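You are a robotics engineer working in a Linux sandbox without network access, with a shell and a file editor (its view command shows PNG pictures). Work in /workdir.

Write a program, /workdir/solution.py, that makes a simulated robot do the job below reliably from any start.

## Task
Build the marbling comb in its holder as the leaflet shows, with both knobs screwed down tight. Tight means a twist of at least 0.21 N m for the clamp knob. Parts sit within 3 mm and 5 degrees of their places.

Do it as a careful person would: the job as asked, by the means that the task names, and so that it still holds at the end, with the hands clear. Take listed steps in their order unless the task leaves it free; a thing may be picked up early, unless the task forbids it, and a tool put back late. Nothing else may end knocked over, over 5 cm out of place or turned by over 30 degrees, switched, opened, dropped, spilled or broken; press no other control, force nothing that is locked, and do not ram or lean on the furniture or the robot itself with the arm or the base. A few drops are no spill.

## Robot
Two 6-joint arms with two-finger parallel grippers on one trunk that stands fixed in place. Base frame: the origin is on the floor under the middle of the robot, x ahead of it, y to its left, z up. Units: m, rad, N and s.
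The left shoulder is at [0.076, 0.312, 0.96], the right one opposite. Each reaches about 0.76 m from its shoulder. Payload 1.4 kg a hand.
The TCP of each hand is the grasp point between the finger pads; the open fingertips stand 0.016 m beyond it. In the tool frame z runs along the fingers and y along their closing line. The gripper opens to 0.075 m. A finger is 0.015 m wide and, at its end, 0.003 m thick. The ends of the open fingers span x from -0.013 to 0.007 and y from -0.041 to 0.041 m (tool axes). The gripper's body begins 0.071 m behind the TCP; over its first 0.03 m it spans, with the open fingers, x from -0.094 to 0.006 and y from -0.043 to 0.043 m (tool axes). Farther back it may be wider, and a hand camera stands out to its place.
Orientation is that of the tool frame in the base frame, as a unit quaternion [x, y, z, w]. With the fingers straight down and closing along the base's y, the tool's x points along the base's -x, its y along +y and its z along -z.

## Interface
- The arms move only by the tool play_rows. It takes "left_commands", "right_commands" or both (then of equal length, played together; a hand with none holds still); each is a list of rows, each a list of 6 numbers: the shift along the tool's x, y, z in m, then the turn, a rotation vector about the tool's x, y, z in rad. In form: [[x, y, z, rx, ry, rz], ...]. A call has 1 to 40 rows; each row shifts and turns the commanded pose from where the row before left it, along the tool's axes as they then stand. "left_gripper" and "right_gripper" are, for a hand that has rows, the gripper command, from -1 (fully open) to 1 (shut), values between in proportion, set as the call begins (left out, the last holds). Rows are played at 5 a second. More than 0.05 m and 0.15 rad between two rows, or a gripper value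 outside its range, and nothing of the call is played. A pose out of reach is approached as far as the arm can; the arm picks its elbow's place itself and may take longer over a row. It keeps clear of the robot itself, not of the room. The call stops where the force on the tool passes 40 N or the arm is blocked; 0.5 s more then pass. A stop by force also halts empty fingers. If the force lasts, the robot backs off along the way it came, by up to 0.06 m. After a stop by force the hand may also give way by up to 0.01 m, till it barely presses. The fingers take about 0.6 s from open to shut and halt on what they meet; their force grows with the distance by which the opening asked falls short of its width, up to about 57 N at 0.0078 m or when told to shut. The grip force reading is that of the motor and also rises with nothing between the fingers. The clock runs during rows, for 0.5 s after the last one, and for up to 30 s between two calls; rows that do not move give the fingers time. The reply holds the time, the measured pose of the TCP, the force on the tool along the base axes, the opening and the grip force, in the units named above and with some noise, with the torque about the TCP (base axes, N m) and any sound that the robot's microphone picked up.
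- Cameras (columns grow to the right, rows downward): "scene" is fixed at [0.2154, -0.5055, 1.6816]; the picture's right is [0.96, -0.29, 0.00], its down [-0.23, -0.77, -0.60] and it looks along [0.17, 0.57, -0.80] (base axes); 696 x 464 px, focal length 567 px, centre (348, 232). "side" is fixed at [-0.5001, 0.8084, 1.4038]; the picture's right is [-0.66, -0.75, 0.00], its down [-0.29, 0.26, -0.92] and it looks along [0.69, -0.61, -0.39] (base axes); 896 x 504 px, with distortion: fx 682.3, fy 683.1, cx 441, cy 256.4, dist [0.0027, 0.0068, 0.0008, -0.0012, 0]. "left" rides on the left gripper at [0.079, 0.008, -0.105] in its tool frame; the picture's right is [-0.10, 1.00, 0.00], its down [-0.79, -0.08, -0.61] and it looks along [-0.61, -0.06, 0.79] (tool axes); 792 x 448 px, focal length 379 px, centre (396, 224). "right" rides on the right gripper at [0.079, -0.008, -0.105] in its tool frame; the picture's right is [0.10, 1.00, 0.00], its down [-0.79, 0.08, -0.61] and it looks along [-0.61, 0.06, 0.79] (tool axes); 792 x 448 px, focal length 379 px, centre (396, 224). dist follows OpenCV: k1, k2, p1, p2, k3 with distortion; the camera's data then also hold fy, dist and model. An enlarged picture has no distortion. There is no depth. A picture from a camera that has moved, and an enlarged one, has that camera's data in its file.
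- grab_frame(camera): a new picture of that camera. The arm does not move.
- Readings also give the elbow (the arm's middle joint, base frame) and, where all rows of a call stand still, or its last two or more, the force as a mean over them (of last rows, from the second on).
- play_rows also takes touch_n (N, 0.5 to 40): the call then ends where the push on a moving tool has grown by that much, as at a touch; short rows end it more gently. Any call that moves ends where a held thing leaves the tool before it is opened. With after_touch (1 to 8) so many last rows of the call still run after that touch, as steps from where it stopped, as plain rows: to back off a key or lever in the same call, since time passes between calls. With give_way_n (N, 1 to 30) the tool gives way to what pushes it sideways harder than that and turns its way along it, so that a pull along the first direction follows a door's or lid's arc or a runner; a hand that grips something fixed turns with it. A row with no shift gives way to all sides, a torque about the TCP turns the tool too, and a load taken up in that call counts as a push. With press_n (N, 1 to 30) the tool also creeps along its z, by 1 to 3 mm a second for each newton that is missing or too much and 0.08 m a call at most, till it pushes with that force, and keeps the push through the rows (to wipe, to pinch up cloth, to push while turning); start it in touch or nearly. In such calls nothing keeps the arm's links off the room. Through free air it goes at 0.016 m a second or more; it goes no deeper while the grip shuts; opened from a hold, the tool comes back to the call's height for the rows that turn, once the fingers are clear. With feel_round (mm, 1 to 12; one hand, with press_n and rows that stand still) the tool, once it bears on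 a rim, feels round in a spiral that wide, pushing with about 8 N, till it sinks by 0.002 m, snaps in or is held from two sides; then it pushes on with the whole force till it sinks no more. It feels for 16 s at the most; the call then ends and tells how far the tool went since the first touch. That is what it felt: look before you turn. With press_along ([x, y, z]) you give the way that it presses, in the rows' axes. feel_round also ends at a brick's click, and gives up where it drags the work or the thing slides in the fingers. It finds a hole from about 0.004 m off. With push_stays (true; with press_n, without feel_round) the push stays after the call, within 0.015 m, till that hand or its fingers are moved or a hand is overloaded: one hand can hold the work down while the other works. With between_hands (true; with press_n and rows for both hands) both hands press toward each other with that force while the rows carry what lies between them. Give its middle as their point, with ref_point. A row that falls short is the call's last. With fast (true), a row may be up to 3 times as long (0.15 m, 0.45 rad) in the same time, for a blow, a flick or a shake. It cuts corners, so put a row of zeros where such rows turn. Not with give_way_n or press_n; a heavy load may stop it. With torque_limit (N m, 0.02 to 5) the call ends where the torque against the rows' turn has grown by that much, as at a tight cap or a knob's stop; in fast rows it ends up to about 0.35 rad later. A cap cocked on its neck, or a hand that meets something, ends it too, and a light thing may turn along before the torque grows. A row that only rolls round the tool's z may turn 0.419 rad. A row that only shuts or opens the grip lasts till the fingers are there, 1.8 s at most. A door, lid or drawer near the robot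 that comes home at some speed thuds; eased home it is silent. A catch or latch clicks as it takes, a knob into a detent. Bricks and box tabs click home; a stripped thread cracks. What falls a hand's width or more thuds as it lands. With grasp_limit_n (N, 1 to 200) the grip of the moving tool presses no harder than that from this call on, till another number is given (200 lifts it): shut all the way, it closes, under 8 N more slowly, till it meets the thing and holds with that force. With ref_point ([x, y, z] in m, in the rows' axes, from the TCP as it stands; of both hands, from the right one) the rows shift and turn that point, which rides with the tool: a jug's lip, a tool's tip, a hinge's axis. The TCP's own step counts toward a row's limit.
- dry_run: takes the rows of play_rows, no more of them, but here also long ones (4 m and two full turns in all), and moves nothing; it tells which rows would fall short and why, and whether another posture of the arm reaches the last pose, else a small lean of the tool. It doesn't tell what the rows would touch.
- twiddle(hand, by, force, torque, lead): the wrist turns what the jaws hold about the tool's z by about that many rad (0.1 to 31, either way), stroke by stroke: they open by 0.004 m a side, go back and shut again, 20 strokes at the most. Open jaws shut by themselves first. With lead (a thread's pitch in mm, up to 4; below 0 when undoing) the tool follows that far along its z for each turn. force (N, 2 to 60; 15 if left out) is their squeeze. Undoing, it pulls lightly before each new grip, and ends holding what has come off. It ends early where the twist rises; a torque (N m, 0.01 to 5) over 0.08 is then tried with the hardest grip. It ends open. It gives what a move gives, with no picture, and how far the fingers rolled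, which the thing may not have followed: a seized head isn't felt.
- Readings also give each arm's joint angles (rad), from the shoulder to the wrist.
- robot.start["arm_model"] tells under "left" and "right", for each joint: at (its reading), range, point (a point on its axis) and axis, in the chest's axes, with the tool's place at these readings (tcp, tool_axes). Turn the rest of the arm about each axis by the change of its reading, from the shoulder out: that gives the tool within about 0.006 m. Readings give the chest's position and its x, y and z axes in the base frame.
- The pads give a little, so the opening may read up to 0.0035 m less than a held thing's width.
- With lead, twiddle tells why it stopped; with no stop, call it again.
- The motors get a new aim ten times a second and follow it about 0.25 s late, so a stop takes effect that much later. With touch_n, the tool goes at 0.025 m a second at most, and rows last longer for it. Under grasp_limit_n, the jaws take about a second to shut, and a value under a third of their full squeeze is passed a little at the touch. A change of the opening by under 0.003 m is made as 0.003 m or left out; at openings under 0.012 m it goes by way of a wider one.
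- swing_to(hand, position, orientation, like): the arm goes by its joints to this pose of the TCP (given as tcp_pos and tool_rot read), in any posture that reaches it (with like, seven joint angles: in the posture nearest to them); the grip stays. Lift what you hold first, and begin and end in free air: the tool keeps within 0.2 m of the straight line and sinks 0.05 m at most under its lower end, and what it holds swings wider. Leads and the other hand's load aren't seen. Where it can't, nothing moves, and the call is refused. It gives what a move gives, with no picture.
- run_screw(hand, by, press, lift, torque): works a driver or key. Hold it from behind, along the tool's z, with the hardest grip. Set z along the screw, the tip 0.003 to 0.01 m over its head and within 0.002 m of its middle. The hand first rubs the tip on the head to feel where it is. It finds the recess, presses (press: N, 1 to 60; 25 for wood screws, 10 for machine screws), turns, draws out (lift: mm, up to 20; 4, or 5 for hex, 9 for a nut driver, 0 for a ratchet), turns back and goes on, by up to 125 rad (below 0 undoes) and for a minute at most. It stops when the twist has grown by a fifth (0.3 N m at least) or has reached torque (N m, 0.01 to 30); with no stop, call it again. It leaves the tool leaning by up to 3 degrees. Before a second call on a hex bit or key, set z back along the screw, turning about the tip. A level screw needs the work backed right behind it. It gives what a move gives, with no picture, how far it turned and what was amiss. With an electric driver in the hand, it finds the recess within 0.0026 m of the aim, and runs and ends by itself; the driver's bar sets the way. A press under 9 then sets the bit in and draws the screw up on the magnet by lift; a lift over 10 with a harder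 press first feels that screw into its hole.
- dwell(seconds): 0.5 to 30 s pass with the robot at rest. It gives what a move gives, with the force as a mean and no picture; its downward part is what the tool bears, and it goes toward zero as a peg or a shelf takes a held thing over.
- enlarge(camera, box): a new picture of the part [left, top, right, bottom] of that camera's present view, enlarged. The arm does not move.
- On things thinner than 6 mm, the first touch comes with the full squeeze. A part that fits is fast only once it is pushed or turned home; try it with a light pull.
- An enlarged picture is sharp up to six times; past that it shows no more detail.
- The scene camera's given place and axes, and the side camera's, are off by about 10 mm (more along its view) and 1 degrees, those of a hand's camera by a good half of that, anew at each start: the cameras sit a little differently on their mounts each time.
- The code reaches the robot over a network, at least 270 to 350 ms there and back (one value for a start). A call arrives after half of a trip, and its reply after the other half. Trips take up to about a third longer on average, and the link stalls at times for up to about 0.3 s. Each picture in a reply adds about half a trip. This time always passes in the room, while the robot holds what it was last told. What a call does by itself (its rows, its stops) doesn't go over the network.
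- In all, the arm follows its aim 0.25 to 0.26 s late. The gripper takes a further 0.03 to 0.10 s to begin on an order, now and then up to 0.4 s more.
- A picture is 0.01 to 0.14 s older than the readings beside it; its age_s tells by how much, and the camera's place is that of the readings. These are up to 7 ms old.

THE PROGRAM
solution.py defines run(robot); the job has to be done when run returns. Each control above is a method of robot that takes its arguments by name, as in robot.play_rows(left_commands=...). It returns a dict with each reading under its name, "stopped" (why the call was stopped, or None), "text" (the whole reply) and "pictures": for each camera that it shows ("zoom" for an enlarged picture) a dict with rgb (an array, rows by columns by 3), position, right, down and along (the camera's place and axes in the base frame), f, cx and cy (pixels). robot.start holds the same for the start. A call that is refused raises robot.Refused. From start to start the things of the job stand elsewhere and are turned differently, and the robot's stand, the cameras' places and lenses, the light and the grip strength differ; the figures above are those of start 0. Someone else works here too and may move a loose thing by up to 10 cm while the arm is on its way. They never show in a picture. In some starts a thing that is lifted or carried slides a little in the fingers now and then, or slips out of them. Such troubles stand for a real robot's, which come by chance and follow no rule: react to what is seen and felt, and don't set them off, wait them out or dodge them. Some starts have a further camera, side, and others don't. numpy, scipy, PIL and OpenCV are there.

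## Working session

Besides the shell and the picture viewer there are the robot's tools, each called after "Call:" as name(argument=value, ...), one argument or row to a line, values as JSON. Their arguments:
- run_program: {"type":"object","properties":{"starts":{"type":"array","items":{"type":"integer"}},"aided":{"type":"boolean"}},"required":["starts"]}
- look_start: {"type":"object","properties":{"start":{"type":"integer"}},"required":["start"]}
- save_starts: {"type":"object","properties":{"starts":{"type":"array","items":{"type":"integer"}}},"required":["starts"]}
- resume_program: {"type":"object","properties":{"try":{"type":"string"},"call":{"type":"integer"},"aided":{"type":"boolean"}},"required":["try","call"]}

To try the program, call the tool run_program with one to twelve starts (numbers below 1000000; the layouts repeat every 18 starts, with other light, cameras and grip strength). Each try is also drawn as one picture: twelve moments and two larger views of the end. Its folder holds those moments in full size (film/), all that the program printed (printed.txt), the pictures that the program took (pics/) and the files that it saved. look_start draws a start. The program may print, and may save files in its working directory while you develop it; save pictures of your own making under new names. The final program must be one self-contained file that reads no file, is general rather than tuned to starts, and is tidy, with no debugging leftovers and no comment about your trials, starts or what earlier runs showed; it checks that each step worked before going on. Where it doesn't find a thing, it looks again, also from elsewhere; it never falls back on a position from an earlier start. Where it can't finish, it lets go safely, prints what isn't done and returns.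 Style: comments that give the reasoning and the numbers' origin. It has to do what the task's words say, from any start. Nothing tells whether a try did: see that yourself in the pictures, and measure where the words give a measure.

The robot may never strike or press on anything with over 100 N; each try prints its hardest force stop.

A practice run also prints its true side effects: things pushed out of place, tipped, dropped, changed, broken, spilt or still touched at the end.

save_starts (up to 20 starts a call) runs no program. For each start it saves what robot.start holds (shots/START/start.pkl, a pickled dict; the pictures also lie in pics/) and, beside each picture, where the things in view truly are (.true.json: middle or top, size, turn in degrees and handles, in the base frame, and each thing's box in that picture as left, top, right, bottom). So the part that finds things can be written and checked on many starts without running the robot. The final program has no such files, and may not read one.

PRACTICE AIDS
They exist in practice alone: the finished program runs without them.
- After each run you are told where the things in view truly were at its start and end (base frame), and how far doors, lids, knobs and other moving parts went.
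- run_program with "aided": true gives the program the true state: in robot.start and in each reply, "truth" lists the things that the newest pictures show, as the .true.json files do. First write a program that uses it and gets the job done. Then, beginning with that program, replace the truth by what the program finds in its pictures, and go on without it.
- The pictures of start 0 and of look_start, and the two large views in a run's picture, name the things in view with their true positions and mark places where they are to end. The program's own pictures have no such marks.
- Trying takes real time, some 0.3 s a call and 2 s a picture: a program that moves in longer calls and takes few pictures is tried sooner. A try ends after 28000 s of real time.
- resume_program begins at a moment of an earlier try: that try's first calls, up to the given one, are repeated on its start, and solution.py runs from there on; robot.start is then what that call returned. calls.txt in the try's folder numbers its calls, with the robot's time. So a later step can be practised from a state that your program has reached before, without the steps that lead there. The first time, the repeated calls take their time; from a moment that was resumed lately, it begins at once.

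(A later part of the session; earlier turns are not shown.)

```bash
cd /workdir; cat src/40_bench.py
```

```text
# ---------------------------------------------------------------- the bench

def spot(side, x, y, z, heading, tilt, roll=0):
    """A tool pose given for the left arm, in m and degrees (heading: toward the middle); mirrored for the right."""
    s = SIDE[side]
    return Pose([x, s * y, z], hand_turn(-s * heading * DEG, tilt * DEG) @ about(2, s * roll * DEG))


def resting(height, lean, count, period=2 * np.pi):
    """Poses over the base frame's origin, at `count` bearings."""
    return [Pose(height * UP, about(2, k * period / count) @ about(1, lean * DEG)) for k in range(count)]


# How each part usually rests, with its origin's height over the table. A pin or peg that lies leans on its head and tip.
LYING = {THICK: resting(5.9 * MM, 84.5, 12), THIN: resting(5.9 * MM, 84.5, 12), PEG: resting(7.5 * MM, 82, 12),
         KNOB: resting(12 * MM, 0, 2, np.pi / 4)}
RESTS = {THICK: resting(59.5 * MM, 0, 1), THIN: resting(59.5 * MM, 0, 1), PEG: resting(7.5 * MM, 82, 24),
         KNOB: LYING[KNOB] + resting(38 * MM, 0, 1), BLOCK: resting(26 * MM, 0, 45, np.pi), STRIP: resting(19 * MM, 0, 90, np.pi)}


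def strip_rests(strip, table):
    """How a strip may lie where it is: on the rack, on the table, or propped on the rack's ends at about 20 degrees."""
    rests = ((RACK_HEIGHT, 0), (0, 0), (7, -20), (7, 20))
    return [Pose(np.r_[strip.pose.p[:2], table + THICKNESS[strip.shape] + height * MM],
                 about(2, wrap(strip.pose.yaw, np.pi)) @ about(1, roll * DEG)) for height, roll in rests]


class Bench:
    """What stands on the table, how it is found and how a hand gets past it."""

    def __init__(self, robot):
        self.arms = {side: Arm(robot, side) for side in SIDE}
        self.calibration = Calibration(self.arms)
        self.loose, self.fitted, self.leaflet = [], [], None
        self.paint = {}  # for each kind of pin, the splashes on the table that look like its head
        self.misses = []  # things that a close look did not confirm
        self.at_work = set()  # the arms that are not parked at their sides

    @property
    def holder(self):
        return Thing(HOLDER, self.calibration.holder)

    @property
    def table(self):
        return self.holder.pose.p[2] - BAR_HEIGHT

    def leaflet_at(self, x, y):
        return Thing(LEAFLET, self.holder.pose @ Pose([x, y, 3 * MM - BAR_HEIGHT], about(1, LEAFLET_LEAN)))

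    def things(self, without=()):
        """All that is known. Until the leaflet is found, it is taken to stand all along the holder's back."""
        leaflets = [self.leaflet] if self.leaflet else [self.leaflet_at(0.04, y) for y in (-0.18, 0.18)]
        return [thing for thing in [self.holder] + leaflets + self.fitted + self.loose if thing not in without]

    def other(self, arm):
        return self.arms["left" if arm.side == "right" else "right"]

    def obstacles(self, arm, without=()):
        other = self.other(arm)
        hand = [Thing(HAND, other.pose)] + [other.held() for _ in [other.load] if other.load]
        return self.things(without) + hand * (other in self.at_work and arm in self.at_work)

    # ------------------------------------------------------------ keeping clear

    def clearance(self, arm, poses, opening, without=(), load=None, floor=0.0):
        """For a stack of tool poses: how far the hand, and a load in it, stay from the table and all things."""
        camera, opening = arm.mount @ (-CAMERA_BEHIND * MM * UP), np.broadcast_to(opening, len(poses.p))
        fingers = (poses @ hand_corners(opening))[..., 2].min(-1) + 3 * MM  # their tips may all but touch the table
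        lowest = np.minimum(fingers, (poses @ camera)[..., 2] - CAMERA_RADIUS * MM)
        gaps, things = lowest - self.table + floor, self.obstacles(arm, without)
        # The plate that carries the arms reaches 0.13 m ahead at shoulder height.
        for point, radius in ((camera, CAMERA_RADIUS * MM), (np.array([-0.044, 0, -0.085]), 0.05), (np.zeros(3), 0.04)):
            gaps = np.minimum(gaps, (poses @ point - [0.13, 0, 0.96])[..., ::2].max(-1) - radius)
        cloud = np.vstack([thing.pose @ thing.shape.skin for thing in things])
        middles = poses @ np.array([0, 0, -0.08])
        cloud = cloud[np.all((cloud > middles.min(0, initial=9) - 0.16) & (cloud < middles.max(0, initial=-9) + 0.16), 1)]
        tree = cKDTree(cloud)
        for k in np.flatnonzero(gaps > 0):
            near = cloud[tree.query_ball_point(middles[k], 0.15)]
            near = near[near[:, 2] > lowest[k] - 0.04]
            gaps[k] = hand_distance(poses[k].inv @ near, opening[k], camera).min(initial=min(gaps[k], 0.04))
        if load:
            points = poses @ (load.pose @ load.shape.skin[::len(load.shape.skin) // 250 + 1])
            gaps = np.minimum(gaps, np.minimum(points[..., 2] - self.table, points[..., 0] - 0.13).min(-1))
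            for thing in things:
                gaps = np.minimum(gaps, thing.distance(points).min(-1))
        return gaps

    def detours(self, arm, start, goal):
        """Yields ways between two poses, as their corners in joint space: raised ever higher, then at random."""
        first, last, raising = arm.joints(start), arm.joints(goal), np.array([0, -1, 0, 1, 0, 0])  # keeps the tool's tilt
        for up, down in sorted(grid(*[(0, 0.08, 0.17, 0.3, 0.45)] * 2), key=sum):
            yield [first] + [(q + by * raising).clip(JOINT_LOW, JOINT_HIGH) for q, by in ((first, up), (last, down)) if by] + [last]
        steps = RANDOM.uniform([0, 0.6], [0.6, 1], (2000, 2))[..., None] * goal.minus(start)
        scatter = np.linspace(0.03, 0.15, 2000)[:, None, None] * (RANDOM.normal(size=(2000, 2, 3)) + 0.7 * UP)
        vias = start.turned(steps[..., 3:], start.p) + steps[..., :3] + scatter
        fine = (arm.leeway(vias) > 0.05) & np.all((vias.p > [0.22, -0.55, 0.8]) & (vias.p < [0.75, 0.55, 1.2]), -1)
        corners = arm.joints(vias[fine.all(1)])
        for pair in corners[::len(corners) // 75 + 1]:
            yield [first, *pair, last]

    def route(self, arm, start, goal, opening, without=(), load=None):
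        """Poses to swing through from start to goal, and the pace that is safe."""
        detours, best, most = self.detours(arm, start, goal), None, -1.0
        for tried in range(400):
            corners = np.array(next(detours, best))
            if tried > 100 and len(best) > 2:  # bend the best way so far
                corners = best.copy()
                corners[1:-1] = RANDOM.normal(best[1:-1], 0.05).clip(JOINT_LOW, JOINT_HIGH)
            legs = [np.linspace(a, b, int(np.abs(b - a).max() / 0.03) + 2) for a, b in zip(corners, corners[1:])]
            poses = forward(arm.side, np.vstack(legs) + arm.offsets)
            from_ends = np.array([norm(poses.p - poses.p[k]) for k in (0, -1)])
            # Under way, the hand stays above whatever may have been put on the table unseen.
            gaps = self.clearance(arm, poses, opening, without, load, -np.minimum(0.055, 0.2 * from_ends.min(0)))

            def spare(wanted, widening):
                return np.min(gaps - np.minimum(wanted, (gaps[[0, -1], None] - 2 * MM + widening * from_ends).min(0)))

            # The arm cuts corners by up to a centimetre at speed, but less so near a move's ends.
            if spare(15 * MM, 0.25) >= 0:
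                return forward(arm.side, corners[1:] + arm.offsets), 1.0
            if spare(7 * MM, 0.05) > most:
                best, most = corners, spare(7 * MM, 0.05)
            if tried >= 24 and most >= 0:
                break
        if most < -2 * MM:
            raise Trouble(f"there is no clear way for the {arm.side} hand")
        return forward(arm.side, best[1:] + arm.offsets), 0.35

    def go(self, arm, goal, opening=None, without=(), pace=1.0, **options):
        """Takes a hand through free air to a pose."""
        if arm.leeway(goal) < 0:
            raise Trouble("a pose is out of reach")
        if arm not in self.at_work:  # unless both were set to work, one hand waits at its side
            for other in list(self.at_work):
                self.park(other)
            self.at_work.add(arm)
        for _ in range(3):  # the robot may cut a swing short to keep clear of itself
            way, safe = self.route(arm, arm.pose, goal, max(arm.opening, opening or 0), without, arm.load)
            stopped = arm.swing(*way, pace=min(pace, safe), opening=opening, **options)
            arm.check_load()
            if stopped != "fell short":
                break
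        if stopped:
            raise Trouble(f"the {arm.side} hand stopped on its way: {stopped}")

    def park(self, arm):
        self.go(arm, spot(arm.side, 0.28, 0.43, 0.98, 10, 12), hold=1)
        self.at_work.remove(arm)

    # ------------------------------------------------------------ looking round

    def vantages(self, arm, points, count=500):
        """Random free poses of a hand, and how well its camera sees each of the points from there (0 to 1)."""
        x, y, z, heading, tilt, roll = RANDOM.uniform([0.22, -0.05, 0.9, -60, -10, -40], [0.66, 0.52, 1.03, 100, 50, 40], (8 * count, 6)).T
        s = SIDE[arm.side]
        poses = Pose(np.c_[x, s * y, z], hand_turn(-s * heading * DEG, tilt * DEG) @ about(2, roll * DEG))
        poses = poses[arm.leeway(poses) > 0.2][:count]
        poses = poses[self.clearance(arm, poses, 0.0, floor=-0.09) > 0.03]  # over whatever may stand unknown
        probe, values = arm.foresee(0.0), []
        for pose in poses:
            probe.pose = pose @ arm.mount
            seen = probe.shows(probe.project(points), 20)
            for thing in (self.holder, self.leaflet or self.leaflet_at(0.15, 0)):
                seen[seen] = ~thing.hides(probe.pose.p, points[seen], 4 * MM)
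            values.append(seen * np.minimum(1, (0.32 / norm(points - probe.pose.p)) ** 2))
        return poses, np.array(values)

    def viewpoint(self, arm, points, opening, near=None, without=()):
        """A free pose from which a hand's camera sees the points well: from close by, and from near a given pose."""
        count, middle, probe = 4000, points.mean(0), arm.foresee(opening)
        aside = 260 if arm.load else 60  # a thing in the hand takes up the middle of the picture
        heading, tilt, roll, column, row, distance = RANDOM.uniform([-1.4, -0.2, -0.7, 396 - aside, 50, 0.15],
                                                                    [1.4, 1.1, 0.7, 396 + aside, 150, 0.5], (count, 6)).T
        R = hand_turn(bearing(middle - arm.base) + heading, tilt) @ about(2, roll)
        sight = unit(np.c_[np.c_[column, row] - probe.centre, np.full(count, probe.f)]) * distance[:, None]
        poses = Pose(middle - (R @ (arm.mount @ sight)[..., None])[..., 0], R)
        steep = unit((poses @ arm.mount).p - middle)[:, 2]
        worth = np.minimum(1, 0.19 / distance) * np.clip(steep / 0.45, 0.01, 1)
        if near is not None:
            worth = worth / (1 + 0.4 * norm(poses.minus(near)[:, 3:]))
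        order = np.argsort(-worth)
        order = order[arm.leeway(poses[order]) > 0.15]
        order = order[self.clearance(arm, poses[order], opening, load=arm.load) > 0.015]
        screens, best, best_worth = self.obstacles(arm, without), None, 0.0
        for k in order:
            if worth[k] < best_worth:
                break
            probe.pose = poses[k] @ arm.mount
            seen = probe.shows(probe.project(points), 10)
            for thing in screens + [arm.held(poses[k]) for _ in [arm.load] if arm.load]:
                seen[seen] = ~thing.hides(probe.pose.p, points[seen], MM)
            if worth[k] * seen.mean() ** 2 > best_worth:
                best, best_worth = poses[k], worth[k] * seen.mean() ** 2
        note("viewpoint", arm.side, len(order), round(best_worth, 2))  # DEV
        if best is None:
            raise Trouble(f"the {arm.side} camera has no view of its work")
        return best

    def sweep(self, arm, count, near=None):
        """Yields views that show the arm's half of the table, or the place `near`, from different sides."""
        points = grid(np.arange(0.3, 0.79, 0.03), SIDE[arm.side] * np.arange(-0.09, 0.53, 0.03), [self.table + 0.01])
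        points = points[self.holder.distance(points) > 0.005]
        wanted = np.ones(len(points)) if near is None else np.exp(-(norm(points - near) / 0.15) ** 2)
        poses, values = self.vantages(arm, points)
        wanted = wanted / (values.mean(0) + 0.03) ** 0.5  # nooks that few poses show count the more
        for _ in range(count):
            best = (values * wanted).sum(1).argmax()
            wanted = wanted * np.exp(-values[best])
            values[norm(poses.p - poses.p[best]) < 0.09] *= 0.3
            self.go(arm, poses[best], 0.0, hold=1)
            yield arm.look()

    def survey(self):
        """Calibrates both arms on the holder and returns views of the whole table."""
        views = []
        for arm in self.arms.values():
            self.park(arm)
        for side, arm in self.arms.items():
            for x in (0.27, 0.32, 0.37):
                if x > 0.27:  # something dark lay behind the fingers
                    self.go(arm, spot(side, x, 0.45, 0.95, -20, 12), hold=1)
                views.append(arm.look())
                arm.white = views[-1].white
                if arm.find_mount(views[-1:]):
                    break
            else:
                raise Trouble(f"the {side} camera does not show its fingers")
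            for pose in self.sighting_poses(arm):
                if arm.leeway(pose) > 0.1:
                    self.go(arm, pose, 0.0, hold=1)
                    views.append(arm.look())
                    self.calibration.sight(views[-1])
            if len(self.calibration.sightings[side]) < 3:
                raise Trouble(f"the {side} camera does not find the holder")
            for view in self.sweep(arm, 4):
                views.append(view)
                self.calibration.sight(view, 1)
        for view in views:
            self.arms[view.side].place(view)
        return views

    def sighting_poses(self, arm):
        """Postures that tell the six joints' offsets apart. The first ones are safe with the holder unknown."""
        yield spot(arm.side, 0.42, 0.10, 1.0, 10, 24)
        yield spot(arm.side, 0.31, 0.10, 0.96, 12, 35, -30)
        if not self.calibration.sightings[arm.side]:
            yield spot(arm.side, 0.36, 0.28, 0.97, 20, 35)
        if self.calibration.sightings[arm.side]:
            x, y, _ = self.holder.pose.p * [1, SIDE[arm.side], 1]
            yield spot(arm.side, x - 0.08, y + 0.12, 0.92, 10, 45)
            yield spot(arm.side, x - 0.12, y + 0.22, 0.92, 62, 33, 35)
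            yield spot(arm.side, x - 0.12, y + 0.37, 0.93, 34, 45)

    # ------------------------------------------------------------ finding things

    def scan(self, views):
        screens = [self.holder.pose @ HOLDER.solids[k].skin() for k in (0, -1, -2)]  # the bar and its two posts
        return Scan(views, screens + [thing.pose @ thing.shape.skin for thing in [self.leaflet] + self.fitted])

    def candidates(self, scan, shape, rests, taken=()):
        """Yields the things that may be parts of a kind, best first, fitted to the views' edges."""
        small = len(shape.skin) < 500
        for score, thing in scan.search(shape, [rest + self.table * UP for rest in rests], 0.08 if small else 0.3, taken):
            spread = [3 * MM, 3 * MM, 1.5 * MM, DEG, DEG, 12 * DEG] if small else [4 * MM, 4 * MM, 2 * MM, 0.5 * DEG, 0.5 * DEG, 2 * DEG]
            fit = track(scan.views, thing, spread, (3, 2) if small else (8, 5, 3, 2), [self.holder], thing.pose.p)
            note("candidate", shape.name, round(score, 2), round(fit.share, 2), fit.count, (self.holder.pose.inv @ fit.pose.p / MM).round(), round(fit.pose.yaw / DEG))  # DEV
            if sum(miss.shape is shape and norm(miss.pose.p - fit.pose.p) < 0.015 for miss in self.misses) < 2:
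                yield thing.at(fit.pose)

    def find_things(self, views):
        """Finds all that stands on the table in views of it. The hands must be empty."""
        if not self.leaflet:
            spread = [0.022, 0.06, 0.5 * MM, 0.001, 0.001, 0.08]
            fits = [locate(views, self.leaflet_at(0.11, 0), spread, [self.holder], tries=0) for _ in range(2)]
            self.leaflet = Thing(LEAFLET, max(fits, key=lambda fit: fit.count).pose)
        scan, counts = self.scan(views), collections.Counter(KIT) - collections.Counter(thing.shape for thing in self.fitted)
        self.loose = [thing for thing in self.loose if thing.shape is RACK]
        self.find_strips(scan, [shape for shape in THICKNESS if counts[shape]])
        for shape in (BLOCK, THICK, THIN, PEG, KNOB):
            rests, taken = RESTS[shape], [thing for thing in self.loose if shape is BLOCK and thing.shape in THICKNESS]
            if shape in self.paint:  # by now a pin may have fallen
                rests, taken = rests + LYING[shape][:1], self.paint[shape]
            elif shape in (THICK, THIN):
                self.paint[shape] = [thing for _, thing in scan.search(shape, [LYING[shape][0] + self.table * UP], 0.08)]
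            self.loose += itertools.islice(self.candidates(scan, shape, rests, taken), counts[shape])

    def find_strips(self, scan, shapes):
        """Finds the strips. Of the two, the cork is the speckled one (three times as grainy); it starts on the rack's far half."""
        def grain(strip):
            points, values = strip.pose @ (grid((-15, 15), np.arange(-160, 161, 2), [0]) * MM), [[0.01]]
            for view in scan.views:
                pixels = view.project(points)
                step = 1.5 * unit(view.project(points + MM * strip.pose.R[:, 1]) - pixels)
                before, here, after = (view.sample("tint", pixels + k * step)[:, 2] for k in (-1, 0, 1))
                sharp = view.shows(pixels, 5) & (norm(points - view.pose.p) < 0.33) & (view.sample("wood", pixels) > 0.3)
                values.append(np.abs(before + after - 2 * here)[sharp])
            return np.median(np.concatenate(values))

        strips = list(itertools.islice(self.candidates(scan, STRIP, RESTS[STRIP]), len(shapes)))
        if len(strips) < len(shapes):
            raise Trouble("a strip is not in sight")
        for strip, shape in zip(sorted(strips, key=grain, reverse=True), shapes):
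            fits = [track(scan.views, Thing(shape, rest), [2 * MM, 2 * MM, MM, 0.5 * DEG, 0.5 * DEG, DEG], (6, 4, 3, 2), [self.holder], rest.p)
                    for rest in strip_rests(Thing(shape, strip.pose), self.table)]
            note("strip", shape.name, [round(fit.score, 2) for fit in fits])  # DEV
            pose = max(fits, key=lambda fit: fit.score).pose
            if not self.loose:
                self.loose.append(Thing(RACK, level(np.r_[pose.p[:2], self.table], pose.yaw) @ Pose([-38 * MM, 0, 0])))
            self.loose.append(Thing(shape, pose))
```

```bash
cd /workdir; cat src/50_handling.py
```

```text
# ---------------------------------------------------------------- taking and setting down
# A grip is a part's pose in the tool frame. The camera rides under a hand that reaches out, so few
# grips suit both the place where a part lies and the one where it belongs: the planner tries them all,
# and has the part set down and taken anew if none does.

Grips = collections.namedtuple("Grips", "poses width firm fit")  # firm, fit: worth for carrying and for fitting, 0 to 1
Plan = collections.namedtuple("Plan", "score arm grip width tool stop")  # stop: the tool's pose for setting down, if need be


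def pinches(width, depths, steepest):
    """Grips across a round part, its origin at given depths along the fingers, at all tilts from its axis."""
    tilt, depth = grid(np.r_[np.arange(-177.5, 25, 7.5), np.arange(25, 75, 2.5), np.arange(75, 180, 7.5)], depths).T
    poses = Pose(np.outer(depth * MM, UP), np.swapaxes(hand_turn(0, tilt * DEG), -1, -2))
    firm = 1 - 0.03 * (depth - depths[0])
    fit = np.where((tilt >= steepest) & (tilt < 75), firm - 0.6 * ((tilt - 45) * DEG) ** 2, 0)  # at 45 degrees the camera sees most
    return Grips(poses, np.full(len(tilt), width * MM), firm, fit)


def edge_grips(width, offsets, heights):
    """Grips from above across a strip, at places along it, with the fingers' leading corner at given heights."""
    along, heading, tilt, z = grid(offsets, (-90, 90), np.arange(-10, 41, 10), heights).T
    R, corner = hand_turn(heading * DEG, tilt * DEG), np.outer(np.clip(tilt / 20, -1, 1), [6, 0, 0]) + 15.3 * UP
    poses = Pose((np.c_[0 * z, along, z] - (R @ corner[..., None])[..., 0]) * MM, R).inv
    firm = 1 - 0.3 * (along / offsets[-1]) ** 2 - 0.3 * (tilt * DEG) ** 2 - 0.04 * (z - heights[0])
    return Grips(poses, np.full(len(z), width * MM), firm, firm)


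def face_grips(underside, top, across):
    """Grips on a strip from its near side, with a level hand and one finger above the other."""
    along, heading, roll = grid((-30, 0, 30), np.arange(-50, 51, 10), (-90, 90)).T
    R = hand_turn(heading * DEG, 90 * DEG) @ about(2, roll * DEG)
    poses = Pose((np.outer(along, [0, 1, 0]) + [across, 0, (underside + top) / 2]) * MM, R).inv
    fit = 1 - 0.1 * (along / 30) ** 2 - 0.3 * (heading * DEG) ** 2
    return Grips(poses, np.full(len(fit), (top - underside) * MM), fit, fit)


GRIPS = {THICK: pinches(12, (7, 10.5, 14), 25), THIN: pinches(12, (7, 10.5, 14), 25), PEG: pinches(16, (7, 10, 12.5), 25),
         KNOB: pinches(29.6, (7, 11), 25),
         CORK: edge_grips(44, np.arange(-140, 141, 20), (-8.5, -3.3)),  # the second is for a cork on the bare table
         CLAMP: edge_grips(HANDLE_WIDTH, np.arange(-60, 61, 20), (4, 10))}
FACE_GRIPS = {CORK: face_grips(-CORK_THICKNESS, 0, -6), CLAMP: face_grips(-CLAMP_THICKNESS, HANDLE_HEIGHT, -2)}
SQUEEZE = {THICK: 20, THIN: 20, PEG: 25, KNOB: 25, CORK: 25, CLAMP: 50}  # N
PLAY = 10 * MM  # the fingers open this much wider than a part
HANDS_APART = 65 * MM  # along a strip that both hands hold
HEADINGS = np.arange(0, 360, 10) * DEG


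def standing(thing):
    return thing.pose.R[2, 2] > 0.9


def stances(thing):
    """Poses that the closing fingers make a part take, with their closing line level, and how little each turns it."""
    p, axis = thing.pose.p, thing.pose.R[:, 2]
    if thing.shape in THICKNESS:  # within 5 degrees, the pads right it
        return thing.pose @ Pose(R=about(1, np.array([0, -4]) * DEG)), np.array([1, 0.8])
    if standing(thing) and thing.shape is not KNOB:
        return level(p, HEADINGS), np.ones(len(HEADINGS))
    if standing(thing):
        flat, skew = grid(np.arange(8) * np.pi / 4, np.array([-12, 0, 12]) * DEG).T
        return level(p, thing.pose.yaw + flat + skew), 1 - 3 * skew ** 2
    spin, skew = grid((0, np.pi), np.arange(-24, 25, 8) * DEG).T
    return Pose(p, about(2, bearing(axis) + skew) @ about(1, np.arccos(axis[2])) @ about(2, spin)), 1 - 2.5 * skew ** 2


def in_own_axes(pose, spread):
    """A spread (three shifts in mm, three turns in degrees) along a pose's own axes."""
    return np.kron(np.eye(2), pose.R) * np.maximum(spread, 0.01) * np.repeat([MM, DEG], 3)


class Handler(Bench):
    """Takes parts up and sets them down."""

    def find(self, shape):
        for thing in self.loose:
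            if thing.shape is shape:
                return thing
        raise Trouble(f"no {shape.name} is in sight")

    def nearest(self, thing):
        return min(self.arms.values(), key=lambda arm: norm(thing.pose.p - arm.base))

    # ------------------------------------------------------------ planning; scores run from 0 (impossible) to 1

    def reach(self, arm, poses, lift):
        """How well an arm reaches tool poses, and `lift` above them."""
        leeway = np.minimum(arm.leeway(poses), arm.leeway(poses + lift * UP))
        return np.clip(leeway / 0.25, 0, 1) * (1 - 0.08 * arm.joints(poses)[..., 4] ** 2)

    def room(self, arm, poses, openings, lift, without=()):
        """How much room a hand has to come down to tool poses from `lift` above."""
        score = np.ones(len(poses.p))
        for height in sorted({0, lift / 3, lift}):
            good = score > 0
            if good.any():
                gaps = self.clearance(arm, poses[good] + height * UP, openings[good], without)
                score[good] = np.clip((gaps - MM) / (3.5 * MM), 0, score[good])
        return score

    def rate(self, arm, grips, poses, worth, openings, lift, without=()):
        """For each grip on a part that may be at any of the poses: the best score, times `worth`, and its tool pose."""
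        tools = poses[None] @ grips.inv[:, None]
        bound, rows = self.reach(arm, tools, lift) * worth, np.arange(len(grips.p))
        score, choice = np.zeros(len(rows)), np.zeros(len(rows), int)
        for column in np.argsort(-bound).T:  # room is slow to reckon, so only where it can matter
            due = np.flatnonzero(bound[rows, column] > score + 0.02)
            if len(due):
                found = bound[due, column[due]] * self.room(arm, tools[due, column[due]], openings[due], lift, without)
                better = due[found > score[due]]
                score[better], choice[better] = found[found > score[due]], column[better]
        return score, tools[rows, choice]

    def stops(self, thing):
        """Where a part can be set down to be taken anew: for each place, the poses that are alike to the fingers."""
        others = self.things([thing])
        if thing.shape in THICKNESS:  # on its own half of the rack, or on the table in front of that
            own = 38 if thing.shape is CORK else -38
            spots = np.r_[grid([own], np.arange(-48, 49, 16), [RACK_HEIGHT]), grid((-95, -125), (-50, 0, 50), [0])] * MM
            poses = self.find(RACK).pose @ level(spots[:, None] + THICKNESS[thing.shape] * UP, np.array([0, np.pi]))
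            poses = poses[(self.holder.pose.inv @ poses.p[:, 0])[:, 0] > TABLE_FRONT + 0.04]
            points, others = poses[:, 0] @ thing.shape.skin[::3], [other for other in others if other.shape is not RACK]
            return poses[np.min([other.distance(points).min(-1) for other in others], 0) > 5 * MM]
        spots = self.holder.pose @ grid(np.arange(TABLE_FRONT + 0.05, 0.01, 0.015), np.arange(-0.45, 0.46, 0.015), [0.008 - BAR_HEIGHT])
        free, chosen = np.min([other.distance(spots) for other in others], 0).clip(0, 0.055), []
        free -= 0.03 * np.min([norm(spots - arm.base) for arm in self.arms.values()], 0)
        while len(chosen) < 14 and free.max() > 0.008:
            chosen.append(spots[free.argmax()] * [1, 1, 0] + self.table * UP)
            free[norm(spots - spots[free.argmax()]) < 0.07] = 0
        if thing.shape is KNOB:  # raised on an empty block, it can be taken by a flatter hand
            chosen += [block.pose @ (-40 * MM * np.sign(block.pose.R[0, 1]) * np.eye(3)[1]) for block in self.loose if block.shape is BLOCK]
        rests = [poses[worth == 1] for poses, worth in (stances(thing.at(rest)) for rest in LYING[thing.shape])]
        poses = Pose([rest.p + at for at in chosen for rest in rests], [rest.R for _ in chosen for rest in rests])
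        points = poses[:, 0] @ thing.shape.skin[::10] + 0.011 * UP
        return poses[np.min([other.distance(points).min(-1) for other in others], 0) > 0.01]

    def fitting(self, thing, goals, lift):
        """For each arm and grip: how well it brings a part to one of the goal poses."""
        grips = GRIPS[thing.shape]
        return np.array([self.rate(arm, grips.poses, goals, grips.fit[:, None], grips.width + PLAY - 2 * MM, lift, [thing])[0]
                         for arm in self.arms.values()])

    def stowing(self, arm, thing, holds, widths):
        """For each grip: how well the arm sets a part down with it, not far from where it is, and the tool's pose for that."""
        places = self.stops(thing)
        places = Pose(places.p.reshape(-1, 3), places.R.reshape(-1, 3, 3))
        if not len(places.p):
            raise Trouble(f"there is no free place for a {thing.shape.name}")
        if thing.shape in THICKNESS:
            worth = 1 - 3 * norm(places.p - self.find(RACK).pose.p)
        else:
            worth = 1 / (1 + norm(places.p - thing.pose.p))
        return self.rate(arm, holds, places, worth, widths + PLAY, 0.04, [thing])

    def movable(self, thing):
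        """For each arm and grip: how well it sets a part down somewhere."""
        grips = GRIPS[thing.shape]
        return np.array([self.stowing(arm, thing, grips.poses, grips.width)[0] * grips.firm for arm in self.arms.values()])

    def plan(self, thing, onward, stops=3):
        """How to take a part so that, with as few stops as can be, it ends in an arm and grip that `onward` scores well."""
        grips, arms = GRIPS[thing.shape], list(self.arms.values())
        openings, (poses, worth) = grips.width + PLAY, stances(thing)
        best, via, table = None, None, None
        for count in range(stops + 1):
            takes = [self.rate(arm, grips.poses, poses, worth * value[:, None], openings, 0.04, [thing]) for arm, value in zip(arms, onward)]
            scores = np.array([score for score, _ in takes])
            a, g = np.unravel_index(scores.argmax(), scores.shape)
            if scores[a, g] > (1.25 * best.score if best else 0):
                best = Plan(scores[a, g], arms[a], grips.poses[g], grips.width[g], takes[a][1][g], via and via[a][g])
            if count == stops or best and best.score > 0.4:
                return best
            if table is None:  # how well each arm, with each grip, sets the part down at each stop or takes it there
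                places = self.stops(thing)
                if not len(places.p):
                    return best
                tools = places[None] @ grips.poses.inv[:, None, None]
                table = np.array([self.reach(arm, tools, 0.04) for arm in arms])
                table[table < 0.3] = 0
                for arm, score in zip(arms, table):
                    due = np.nonzero(score)
                    score[due] *= self.room(arm, tools[due], openings[due[0]], 0, [thing])
            there = (table * onward[..., None, None]).max((0, 1, 3)) * (1 - 0.2 * norm(places.p[:, 0] - thing.pose.p))
            both = (np.sqrt(table) * there[:, None]).reshape(onward.shape + (-1,))
            onward = both.max(-1) * grips.firm
            via = [tools[(np.arange(len(choice)),) + np.unravel_index(choice, table.shape[2:])] for choice in both.argmax(-1)]

    # ------------------------------------------------------------ doing

    def inspect(self, arm, thing, near=None, opening=0.0, strayed=0.0, high=False):
        """Finds a part anew in a picture from close by. It may have `strayed` by some distance, or stand `high` over its pose."""
        shape, others, strip = thing.shape, self.things([thing]), thing.shape in THICKNESS
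        points = thing.pose @ (shape.skin[::len(shape.skin) // 30] if strip else shape.patches[0][1])
        if strayed:
            points = np.r_[points, thing.pose.p + ring(0.6 * strayed / MM, 0)]
        self.go(arm, self.viewpoint(arm, points, opening, near, [thing]), None if arm.load else opening, hold=2)
        view = arm.look(thing.pose @ (-0.01 * UP), 0.42 if strip else 0.13 + 2 * strayed)
        others += [arm.held()] if arm.load else []
        pose = thing.pose
        if strayed:
            def moved(x):
                return thing.pose.turned(x[..., 2:] * UP, thing.pose.p) + x * [1, 1, 0]

            pose = moved(anneal(lambda x: colour_match(view, moved(x), shape.patches) - norm(x[:, :2]), [strayed, strayed, np.pi])[0])
        if high:
            guesses, spread = [pose + z * MM * UP for z in (0, 5, 10, 15)], [1, 1, 2, 1.5, 1, 12 * (shape is KNOB)]
        elif strip:
            guesses = sorted(strip_rests(thing, self.table), key=lambda rest: norm((rest.minus(pose) * [1, 1, 1, 0.03, 0.03, 0])))
            guesses, spread = guesses + [pose], [3, 4, 1.5, 0.4, 1.5, 0.7]
        elif shape is KNOB:
            guesses, spread = [pose @ level((0, 0, 0), a * DEG) for a in (0, 22.5)], [2, 2, 0.7, 0.3, 0.3, 6]
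        elif standing(thing):
            guesses, spread = [pose], [2, 2, 0.7, 1.5, 1.5, 0]
        else:  # from afar the head is found more surely than the way that the shaft points
            guesses, spread = [pose.turned(a * DEG * UP, pose.p) for a in (0, 45, -45, 90, -90, 135, -135, 180)], [0.7, 2, 2, 9, 1, 0]
        best = None
        for guess in guesses:
            fit = locate([view], thing.at(guess), in_own_axes(guess, spread), others, tries=5)
            best = max(best or fit, fit, key=lambda fit: fit.score)
            if best.share > 0.88 and shape is not KNOB:
                break
        colour = colour_match(view, best.pose, shape.patches[:1], unseen=0.6)
        note("inspect", shape.name, round(best.share, 2), best.count, round(colour, 2), (best.pose.minus(thing.pose) / UNITS).round(1), "at", (self.holder.pose.inv @ best.pose.p / MM + 71 * UP).round(1))  # DEV
        keep(view, thing.at(best.pose))  # DEV
        if best.share < 0.66 or colour < 0.25:
            self.misses.append(thing)
            raise Trouble(f"a {shape.name} is not where it was")
        thing.pose = best.pose

    def descend(self, arm, pose, opening=None, point=0.01 * UP, within=0.9 * MM, lift=0.025):
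        """Comes down to a tool pose from above and settles a point of the tool there."""
        self.go(arm, pose + lift * UP, opening, hold=1)
        arm.line(arm.aim_for(pose + 2 * MM * UP), pace=0.3, hold=2, touch_n=12)
        arm.settle(pose, point, (within, 0.9 * MM), 5)
        if norm(arm.pose @ point - pose @ point) > within + 3 * MM:
            raise Trouble(f"something is in the way of the {arm.side} hand")

    def grasp(self, arm, shape, width, squeeze):
        arm.play([], 0.0, hold=3, grasp_limit_n=squeeze)
        note("took", shape.name, round(width / MM, 1), round(arm.opening / MM, 1))  # DEV
        if abs(arm.opening - width + 1.2 * MM) > 3 * MM:  # the pads give a little
            arm.play([], max(width, arm.opening) + PLAY, hold=3)
            raise Trouble(f"the {arm.side} fingers missed a {shape.name}")
        arm.width = arm.opening

    def take(self, thing, plan):
        arm = plan.arm
        self.descend(arm, plan.tool, plan.width + PLAY)
        self.grasp(arm, thing.shape, plan.width, SQUEEZE[thing.shape])
        self.loose.remove(thing)
        arm.load = thing.at(plan.grip)
        arm.rise(0.04, pace=0.3)
        arm.check_load()

    def let_go(self, arm, rise=0.03):
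        """Opens the fingers and draws them away. Returns the part, where the hand left it."""
        thing = arm.held()
        arm.play([], arm.width + PLAY, hold=3)
        arm.load = None
        arm.rise(rise, pace=0.4, hold=1)
        return thing

    def set_down(self, arm, tool):
        rest = tool @ arm.load.pose
        self.descend(arm, tool + 0.5 * MM * UP)
        arm.check_load()
        self.loose.append(self.let_go(arm).at(rest))
        return self.loose[-1]

    def put_away(self, arm):
        """Sets down whatever a hand holds, and returns it."""
        thing = arm.held()
        if thing.shape in THICKNESS and abs(arm.load.pose.R[1, 2]) > 0.7:  # a hand that holds it by its faces can't get low enough
            grips, taker = GRIPS[thing.shape], self.other(arm)
            apart = SIDE[taker.side] * (grips.poses.inv.p[:, 1] - arm.load.pose.inv.p[1]) > HANDS_APART
            best = (self.stowing(taker, thing, grips.poses, grips.width)[0] * grips.firm * apart).argmax()
            arm = self.hand_over(arm, grips.poses[best], grips.width[best])
        score, tools = self.stowing(arm, thing, arm.load.pose[None], np.array([arm.width]))
        if score[0] == 0:
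            raise Trouble(f"the {arm.side} hand finds no place for a {thing.shape.name}")
        return self.set_down(arm, tools[0])

    def meeting(self, giver, holds, grip):
        """A pose in the air where a strip that one hand `holds` can be taken by the other with a grip."""
        taker = self.other(giver)
        x, y, z, yaw = RANDOM.uniform([0.3, -0.25, 0.9, -0.8], [0.55, 0.25, 1.03, 0.8], (6000, 4)).T
        places, back = level(np.c_[x, y, z], yaw), Pose(-0.05 * UP)
        leeway = np.min([arm.leeway(places @ own.inv @ step) for arm, own in ((giver, holds), (taker, grip)) for step in (Pose(), back)], 0)
        best = np.argsort(0.1 * np.abs(yaw) + 0.3 * np.abs(y) - 0.5 * x - np.minimum(leeway, 0.25))[:200]
        best = best[leeway[best] > 0.05]
        for (arm, own), step in itertools.product(((giver, holds), (taker, grip)), (Pose(), back)):
            best = best[self.clearance(arm, places[best] @ own.inv @ step, 0.07) > 0.025]
        if not len(best):
            raise Trouble("the hands find no place to meet")
        note("meeting", places.p[best[0]], round(yaw[best[0]] / DEG), leeway[best[0]].round(2))  # DEV
        return places[best[0]]

    def hand_over(self, giver, grip, width):
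        """Passes a strip to the other hand, which takes it with a grip. Returns that arm."""
        taker, strip, back = self.other(giver), giver.load, Pose(-0.05 * UP)
        self.go(giver, self.meeting(giver, strip.pose, grip) @ strip.pose.inv, pace=0.7, hold=2)
        giver.check_load()
        tool = giver.held().pose @ grip.inv
        self.at_work.add(taker)
        self.go(taker, tool @ back, width + 0.028, hold=1)
        taker.line(taker.aim_for(tool), pace=0.4, hold=2)
        taker.settle(tool, within=(1.5 * MM, 1.5 * MM), tries=2)
        try:
            self.grasp(taker, strip.shape, width, SQUEEZE[CLAMP])
        except Trouble:
            taker.line(taker.aim @ back, pace=0.3)
            self.park(taker)
            raise
        taker.load, giver.load = strip.at(grip), None
        giver.play([], giver.width + 0.016, hold=3)
        giver.line(giver.aim @ back, pace=0.5)
        self.park(giver)
        return taker
```

```bash
cd /workdir; cat src/55_raking.py src/90_run.py
```

```text
# ---------------------------------------------------------------- raking
# No grip reaches a part that lies behind the holder or more than about 0.64 m from an arm. The clamp bar does,
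# held by the end of its handle and hung upright from a level hand. Its lower end is called the blade here; the
# blade's frame has its origin in the middle of the near lower edge, x pointing away from the hand and z up.

BLADE = grid((0, CLAMP_THICKNESS), np.linspace(-22, 22, 7), (0, 30, 60, 90)) * MM
Stroke = collections.namedtuple("Stroke", "score tool travel lift end")  # end: where the part should then be


def hung(holds):
    """The tool's pose in the blade's frame, with the end of the bar that is on the camera's side downward."""
    upright = np.array([[0, 0, -1], [1, 0, 0], [0, -1, 0]]) @ about(2, np.pi * (holds.R[0, 1] < 0))
    return Pose(STRIP_END * MM * UP, upright) @ holds.inv


def girth(shape):
    return 16 * MM if shape is KNOB else shape.head + MM


class Fetcher(Handler):
    """Gets parts into a hand from wherever they lie."""

    def toil(self, thing):
        """A function that tells how far a part would have to be raked from given points to where it is easily taken."""
        xs, ys = np.arange(0.3, 0.9, 0.01), np.arange(-0.62, 0.62, 0.01)
        cells = grid(xs, ys, [self.table + 4 * MM])
        free = np.min([other.distance(cells) for other in self.things([thing])], 0)
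        free = np.minimum(free, TABLE_SIDE - 0.04 - np.abs((self.holder.pose.inv @ cells)[:, 1]))
        toil = np.full(len(cells), 9.0)
        for arm in self.arms.values():
            out = (cells - arm.base)[:, :2]
            due = np.flatnonzero((norm(out) < 0.6) & (free > 0.03) & (norm(cells - thing.pose.p) < 0.4))
            tools = Pose(cells[due] + 0.014 * UP, hand_turn(bearing(out[due]), 40 * DEG))
            due = due[self.clearance(arm, tools, 0.04, [thing]) > 3 * MM]
            toil[due] = np.minimum(toil[due], 2 * (norm(out[due]) - 0.45).clip(0))  # the nearer, the more grips there are
        toll = 0.01 * np.interp(free - girth(thing.shape), (-0.012, 0, 0.015), (20, 2.5, 1))
        toil, toll = (v.reshape(len(xs), -1) for v in (toil, toll))
        for _ in range(60):
            straight, slanting = (cv2.erode(toil, cv2.getStructuringElement(kind, (3, 3))) for kind in (cv2.MORPH_CROSS, cv2.MORPH_RECT))
            toil = np.minimum(toil, np.minimum(straight + toll, slanting + 1.41 * toll))
        return lambda points: map_coordinates(toil, (points[:, :2] - [xs[0], ys[0]]).T / 0.01, order=1, mode="nearest")

    def stroke(self, arm, holds, thing, toil, count=40000):
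        """The best of many random strokes, with either face of the blade, or None."""
        low, high = (5, 13) if thing.shape is KNOB else (4, 7)  # mm: the blade must meet a head about its middle
        yaw, slant, lean, roll, aside, height, gap, length = RANDOM.uniform(
            [-2, -0.35, -0.2, -0.16, -0.012, low * MM, 0.008, 0.015], [2, 0.35, 0.1, 0.16, 0.012, high * MM, 0.04, 0.09], (count, 8)).T
        pushing = RANDOM.random(count) < 0.25
        way = about(2, yaw + slant + np.pi * ~pushing)[..., 0]
        lead = (girth(thing.shape) + gap) / np.cos(slant)
        touch = np.r_[thing.pose.p[:2], self.table] - way * lead[:, None] + np.outer(height, UP)
        blades = level(touch, yaw) @ Pose(R=about(1, lean) @ about(0, roll)) @ Pose(np.c_[-CLAMP_THICKNESS * MM * pushing, aside, 0 * aside])
        travel, ends = way * (lead - girth(thing.shape) + length)[:, None], thing.pose.p + way * length[:, None]
        tools = blades @ hung(holds)
        leeway = np.minimum(arm.leeway(tools), arm.leeway(tools + travel))
        # Any stroke has some worth, as it turns a part that lies awkwardly.
        worth = (toil(thing.pose.p[None]) - toil(ends) + 0.01).clip(0) * (leeway / 0.15).clip(0, 1)
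        worth *= 1 - 1.5 * slant ** 2 - 1500 * aside ** 2 - 6 * roll ** 2 - 2 * lean ** 2
        due = np.argsort(-worth)[:4000]
        due = due[worth[due] > 0]
        points, others = blades[due] @ BLADE, [other for other in self.things([thing]) if other.shape is not CLAMP]
        others = [other for other in others if other.distance(thing.pose.p[None])[0] < 0.16]
        gaps = np.minimum(points[..., 2].min(-1) - self.table + MM, thing.distance(points).min(-1) - 2 * MM)
        for share in (0, 0.25, 0.5, 0.75, 1):
            on = np.flatnonzero(gaps > 3 * MM)
            path = np.r_[thing.pose.p[:2], self.table + 4 * MM] + share * (ends[due[on]] - thing.pose.p)
            for other in others:
                gaps[on] = np.minimum(gaps[on], other.distance(points[on] + share * travel[due[on], None]).min(-1))
                closest = min(girth(thing.shape) + 2 * MM, other.distance(np.r_[thing.pose.p[:2], self.table + 4 * MM][None])[0] - MM)
                gaps[on] *= other.distance(path) > closest
        worth = worth[due] * ((gaps - 3 * MM) / (4 * MM)).clip(0, 1)
        load, without = Thing(CLAMP, holds), [thing] + [other for other in self.loose if other.shape is CLAMP]
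        order = np.argsort(-worth)[:min(500, np.sum(worth > 0))]
        for share in (0, 1):
            order = order[self.clearance(arm, tools[due[order]] + share * travel[due[order]], HANDLE_WIDTH * MM, without) > 3 * MM]
        for best in order[:30]:
            tool, lifts = tools[due[best]], np.array([0.035, 0.06, 0.09, 0.125])
            along = tool + np.outer((0, 0.5, 1), travel[due[best]])
            if self.clearance(arm, along, HANDLE_WIDTH * MM, without, load).min() > 2 * MM:
                # It comes straight down, and goes straight up again, from where it is well clear of all.
                above = along[::2][None] + lifts[:, None, None] * UP
                gaps = np.array([self.clearance(arm, poses, HANDLE_WIDTH * MM, without, load).min() for poses in above])
                gaps = np.minimum(gaps, 0.018) * (arm.leeway(above).min(-1) > 0.02) * np.cumprod(gaps > 2 * MM)
                if gaps.max() > 0:
                    return Stroke(worth[best], tool, travel[due[best]], lifts[gaps.argmax()], ends[due[best]])
        return None

    def raking(self, thing, toil):
        """For each arm and grip on the clamp bar: how well it rakes a part. The longer the bar hangs, the better."""
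        grips, scores, worths = GRIPS[CLAMP], self.movable(self.find(CLAMP)), {}
        for arm, score in zip(self.arms.values(), scores):
            for k in np.flatnonzero(score):
                tool = hung(grips.poses[k])
                kind = arm, round(tool.p[2] / 0.02), round(tool.R[2, 2], 1)
                if kind not in worths:
                    stroke = tool.p[2] > 0.16 and self.stroke(arm, grips.poses[k], thing, toil, 15000)
                    worths[kind] = min(1, 10 * stroke.score) * (tool.p[2] / 0.23) ** 2 if stroke else 0
                score[k] *= worths[kind]
        return scores

    def rake(self, thing, onward):
        """Rakes a part, stroke by stroke, until it can be taken well."""
        toil = self.toil(thing)
        arm = self.fetch(self.find(CLAMP), self.raking(thing, toil))
        for _ in range(10):
            stroke = self.stroke(arm, arm.load.pose, thing, toil)
            if stroke is None:
                break
            blade = hung(arm.load.pose).inv.p
            note("STROKE", arm.side, round(stroke.score, 3), (self.holder.pose.inv @ stroke.tool @ blade / MM + 71 * UP).round(), (stroke.travel / MM).round(), round(bearing(stroke.tool.R[:, 2]) / DEG), stroke.lift)  # DEV
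            self.descend(arm, stroke.tool, None, blade, 2 * MM, stroke.lift)
            arm.shift(stroke.travel, pace=0.15, hold=2, touch_n=10)
            note("raked", ((arm.pose @ blade - stroke.tool @ blade - stroke.travel) / MM).round(1))  # DEV
            arm.shift(-5 * MM * unit(stroke.travel), hold=1)
            arm.rise(stroke.lift, pace=0.3)
            arm.check_load()
            thing.pose = thing.pose + (stroke.end - thing.pose.p) / 2
            self.inspect(arm, thing, arm.pose, arm.opening, norm(stroke.end - thing.pose.p) + 0.02)
            plan = self.plan(thing, onward)
            if plan and plan.score > 0.3:
                break
        self.put_away(arm)

    def fetch(self, thing, onward):
        """Gets a part into a hand, in a way that `onward` scores well. Returns the arm."""
        may_rake = thing.shape in LYING and any(other.shape is CLAMP for other in self.loose)
        for _ in range(6):
            plan = self.plan(thing, onward)
            if plan:
                self.inspect(plan.arm, thing, plan.tool, plan.width + PLAY)
            else:
                self.inspect(self.nearest(thing), thing)
            plan = self.plan(thing, onward)
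            if may_rake and not (plan and plan.score > 0.15):
                may_rake = False
                self.rake(thing, onward)
                continue
            if plan is None:
                raise Trouble(f"a {thing.shape.name} is out of reach")
            note("PLAN", thing.shape.name, plan.arm.side, round(plan.score, 2), plan.grip.inv.p / MM, (turn_vector(plan.grip.R) / DEG).round(), plan.stop and plan.stop.p)  # DEV
            self.take(thing, plan)
            if plan.stop is None:
                return plan.arm
            thing = self.set_down(plan.arm, plan.stop)
        raise Trouble(f"a {thing.shape.name} does not stay as it is set down")


def run(robot):
    _ONLINE[0], robot = True, Counting(robot)  # DEV
    builder = Builder(robot)
    left = builder.build()
    builder.withdraw()
    note("END", left, max(arm.reply["clock"] for arm in builder.arms.values()), round(_time.process_time()))  # DEV
    print("Not fitted: " + ", ".join(left) if left else "The comb is built and both knobs are tight.")
```

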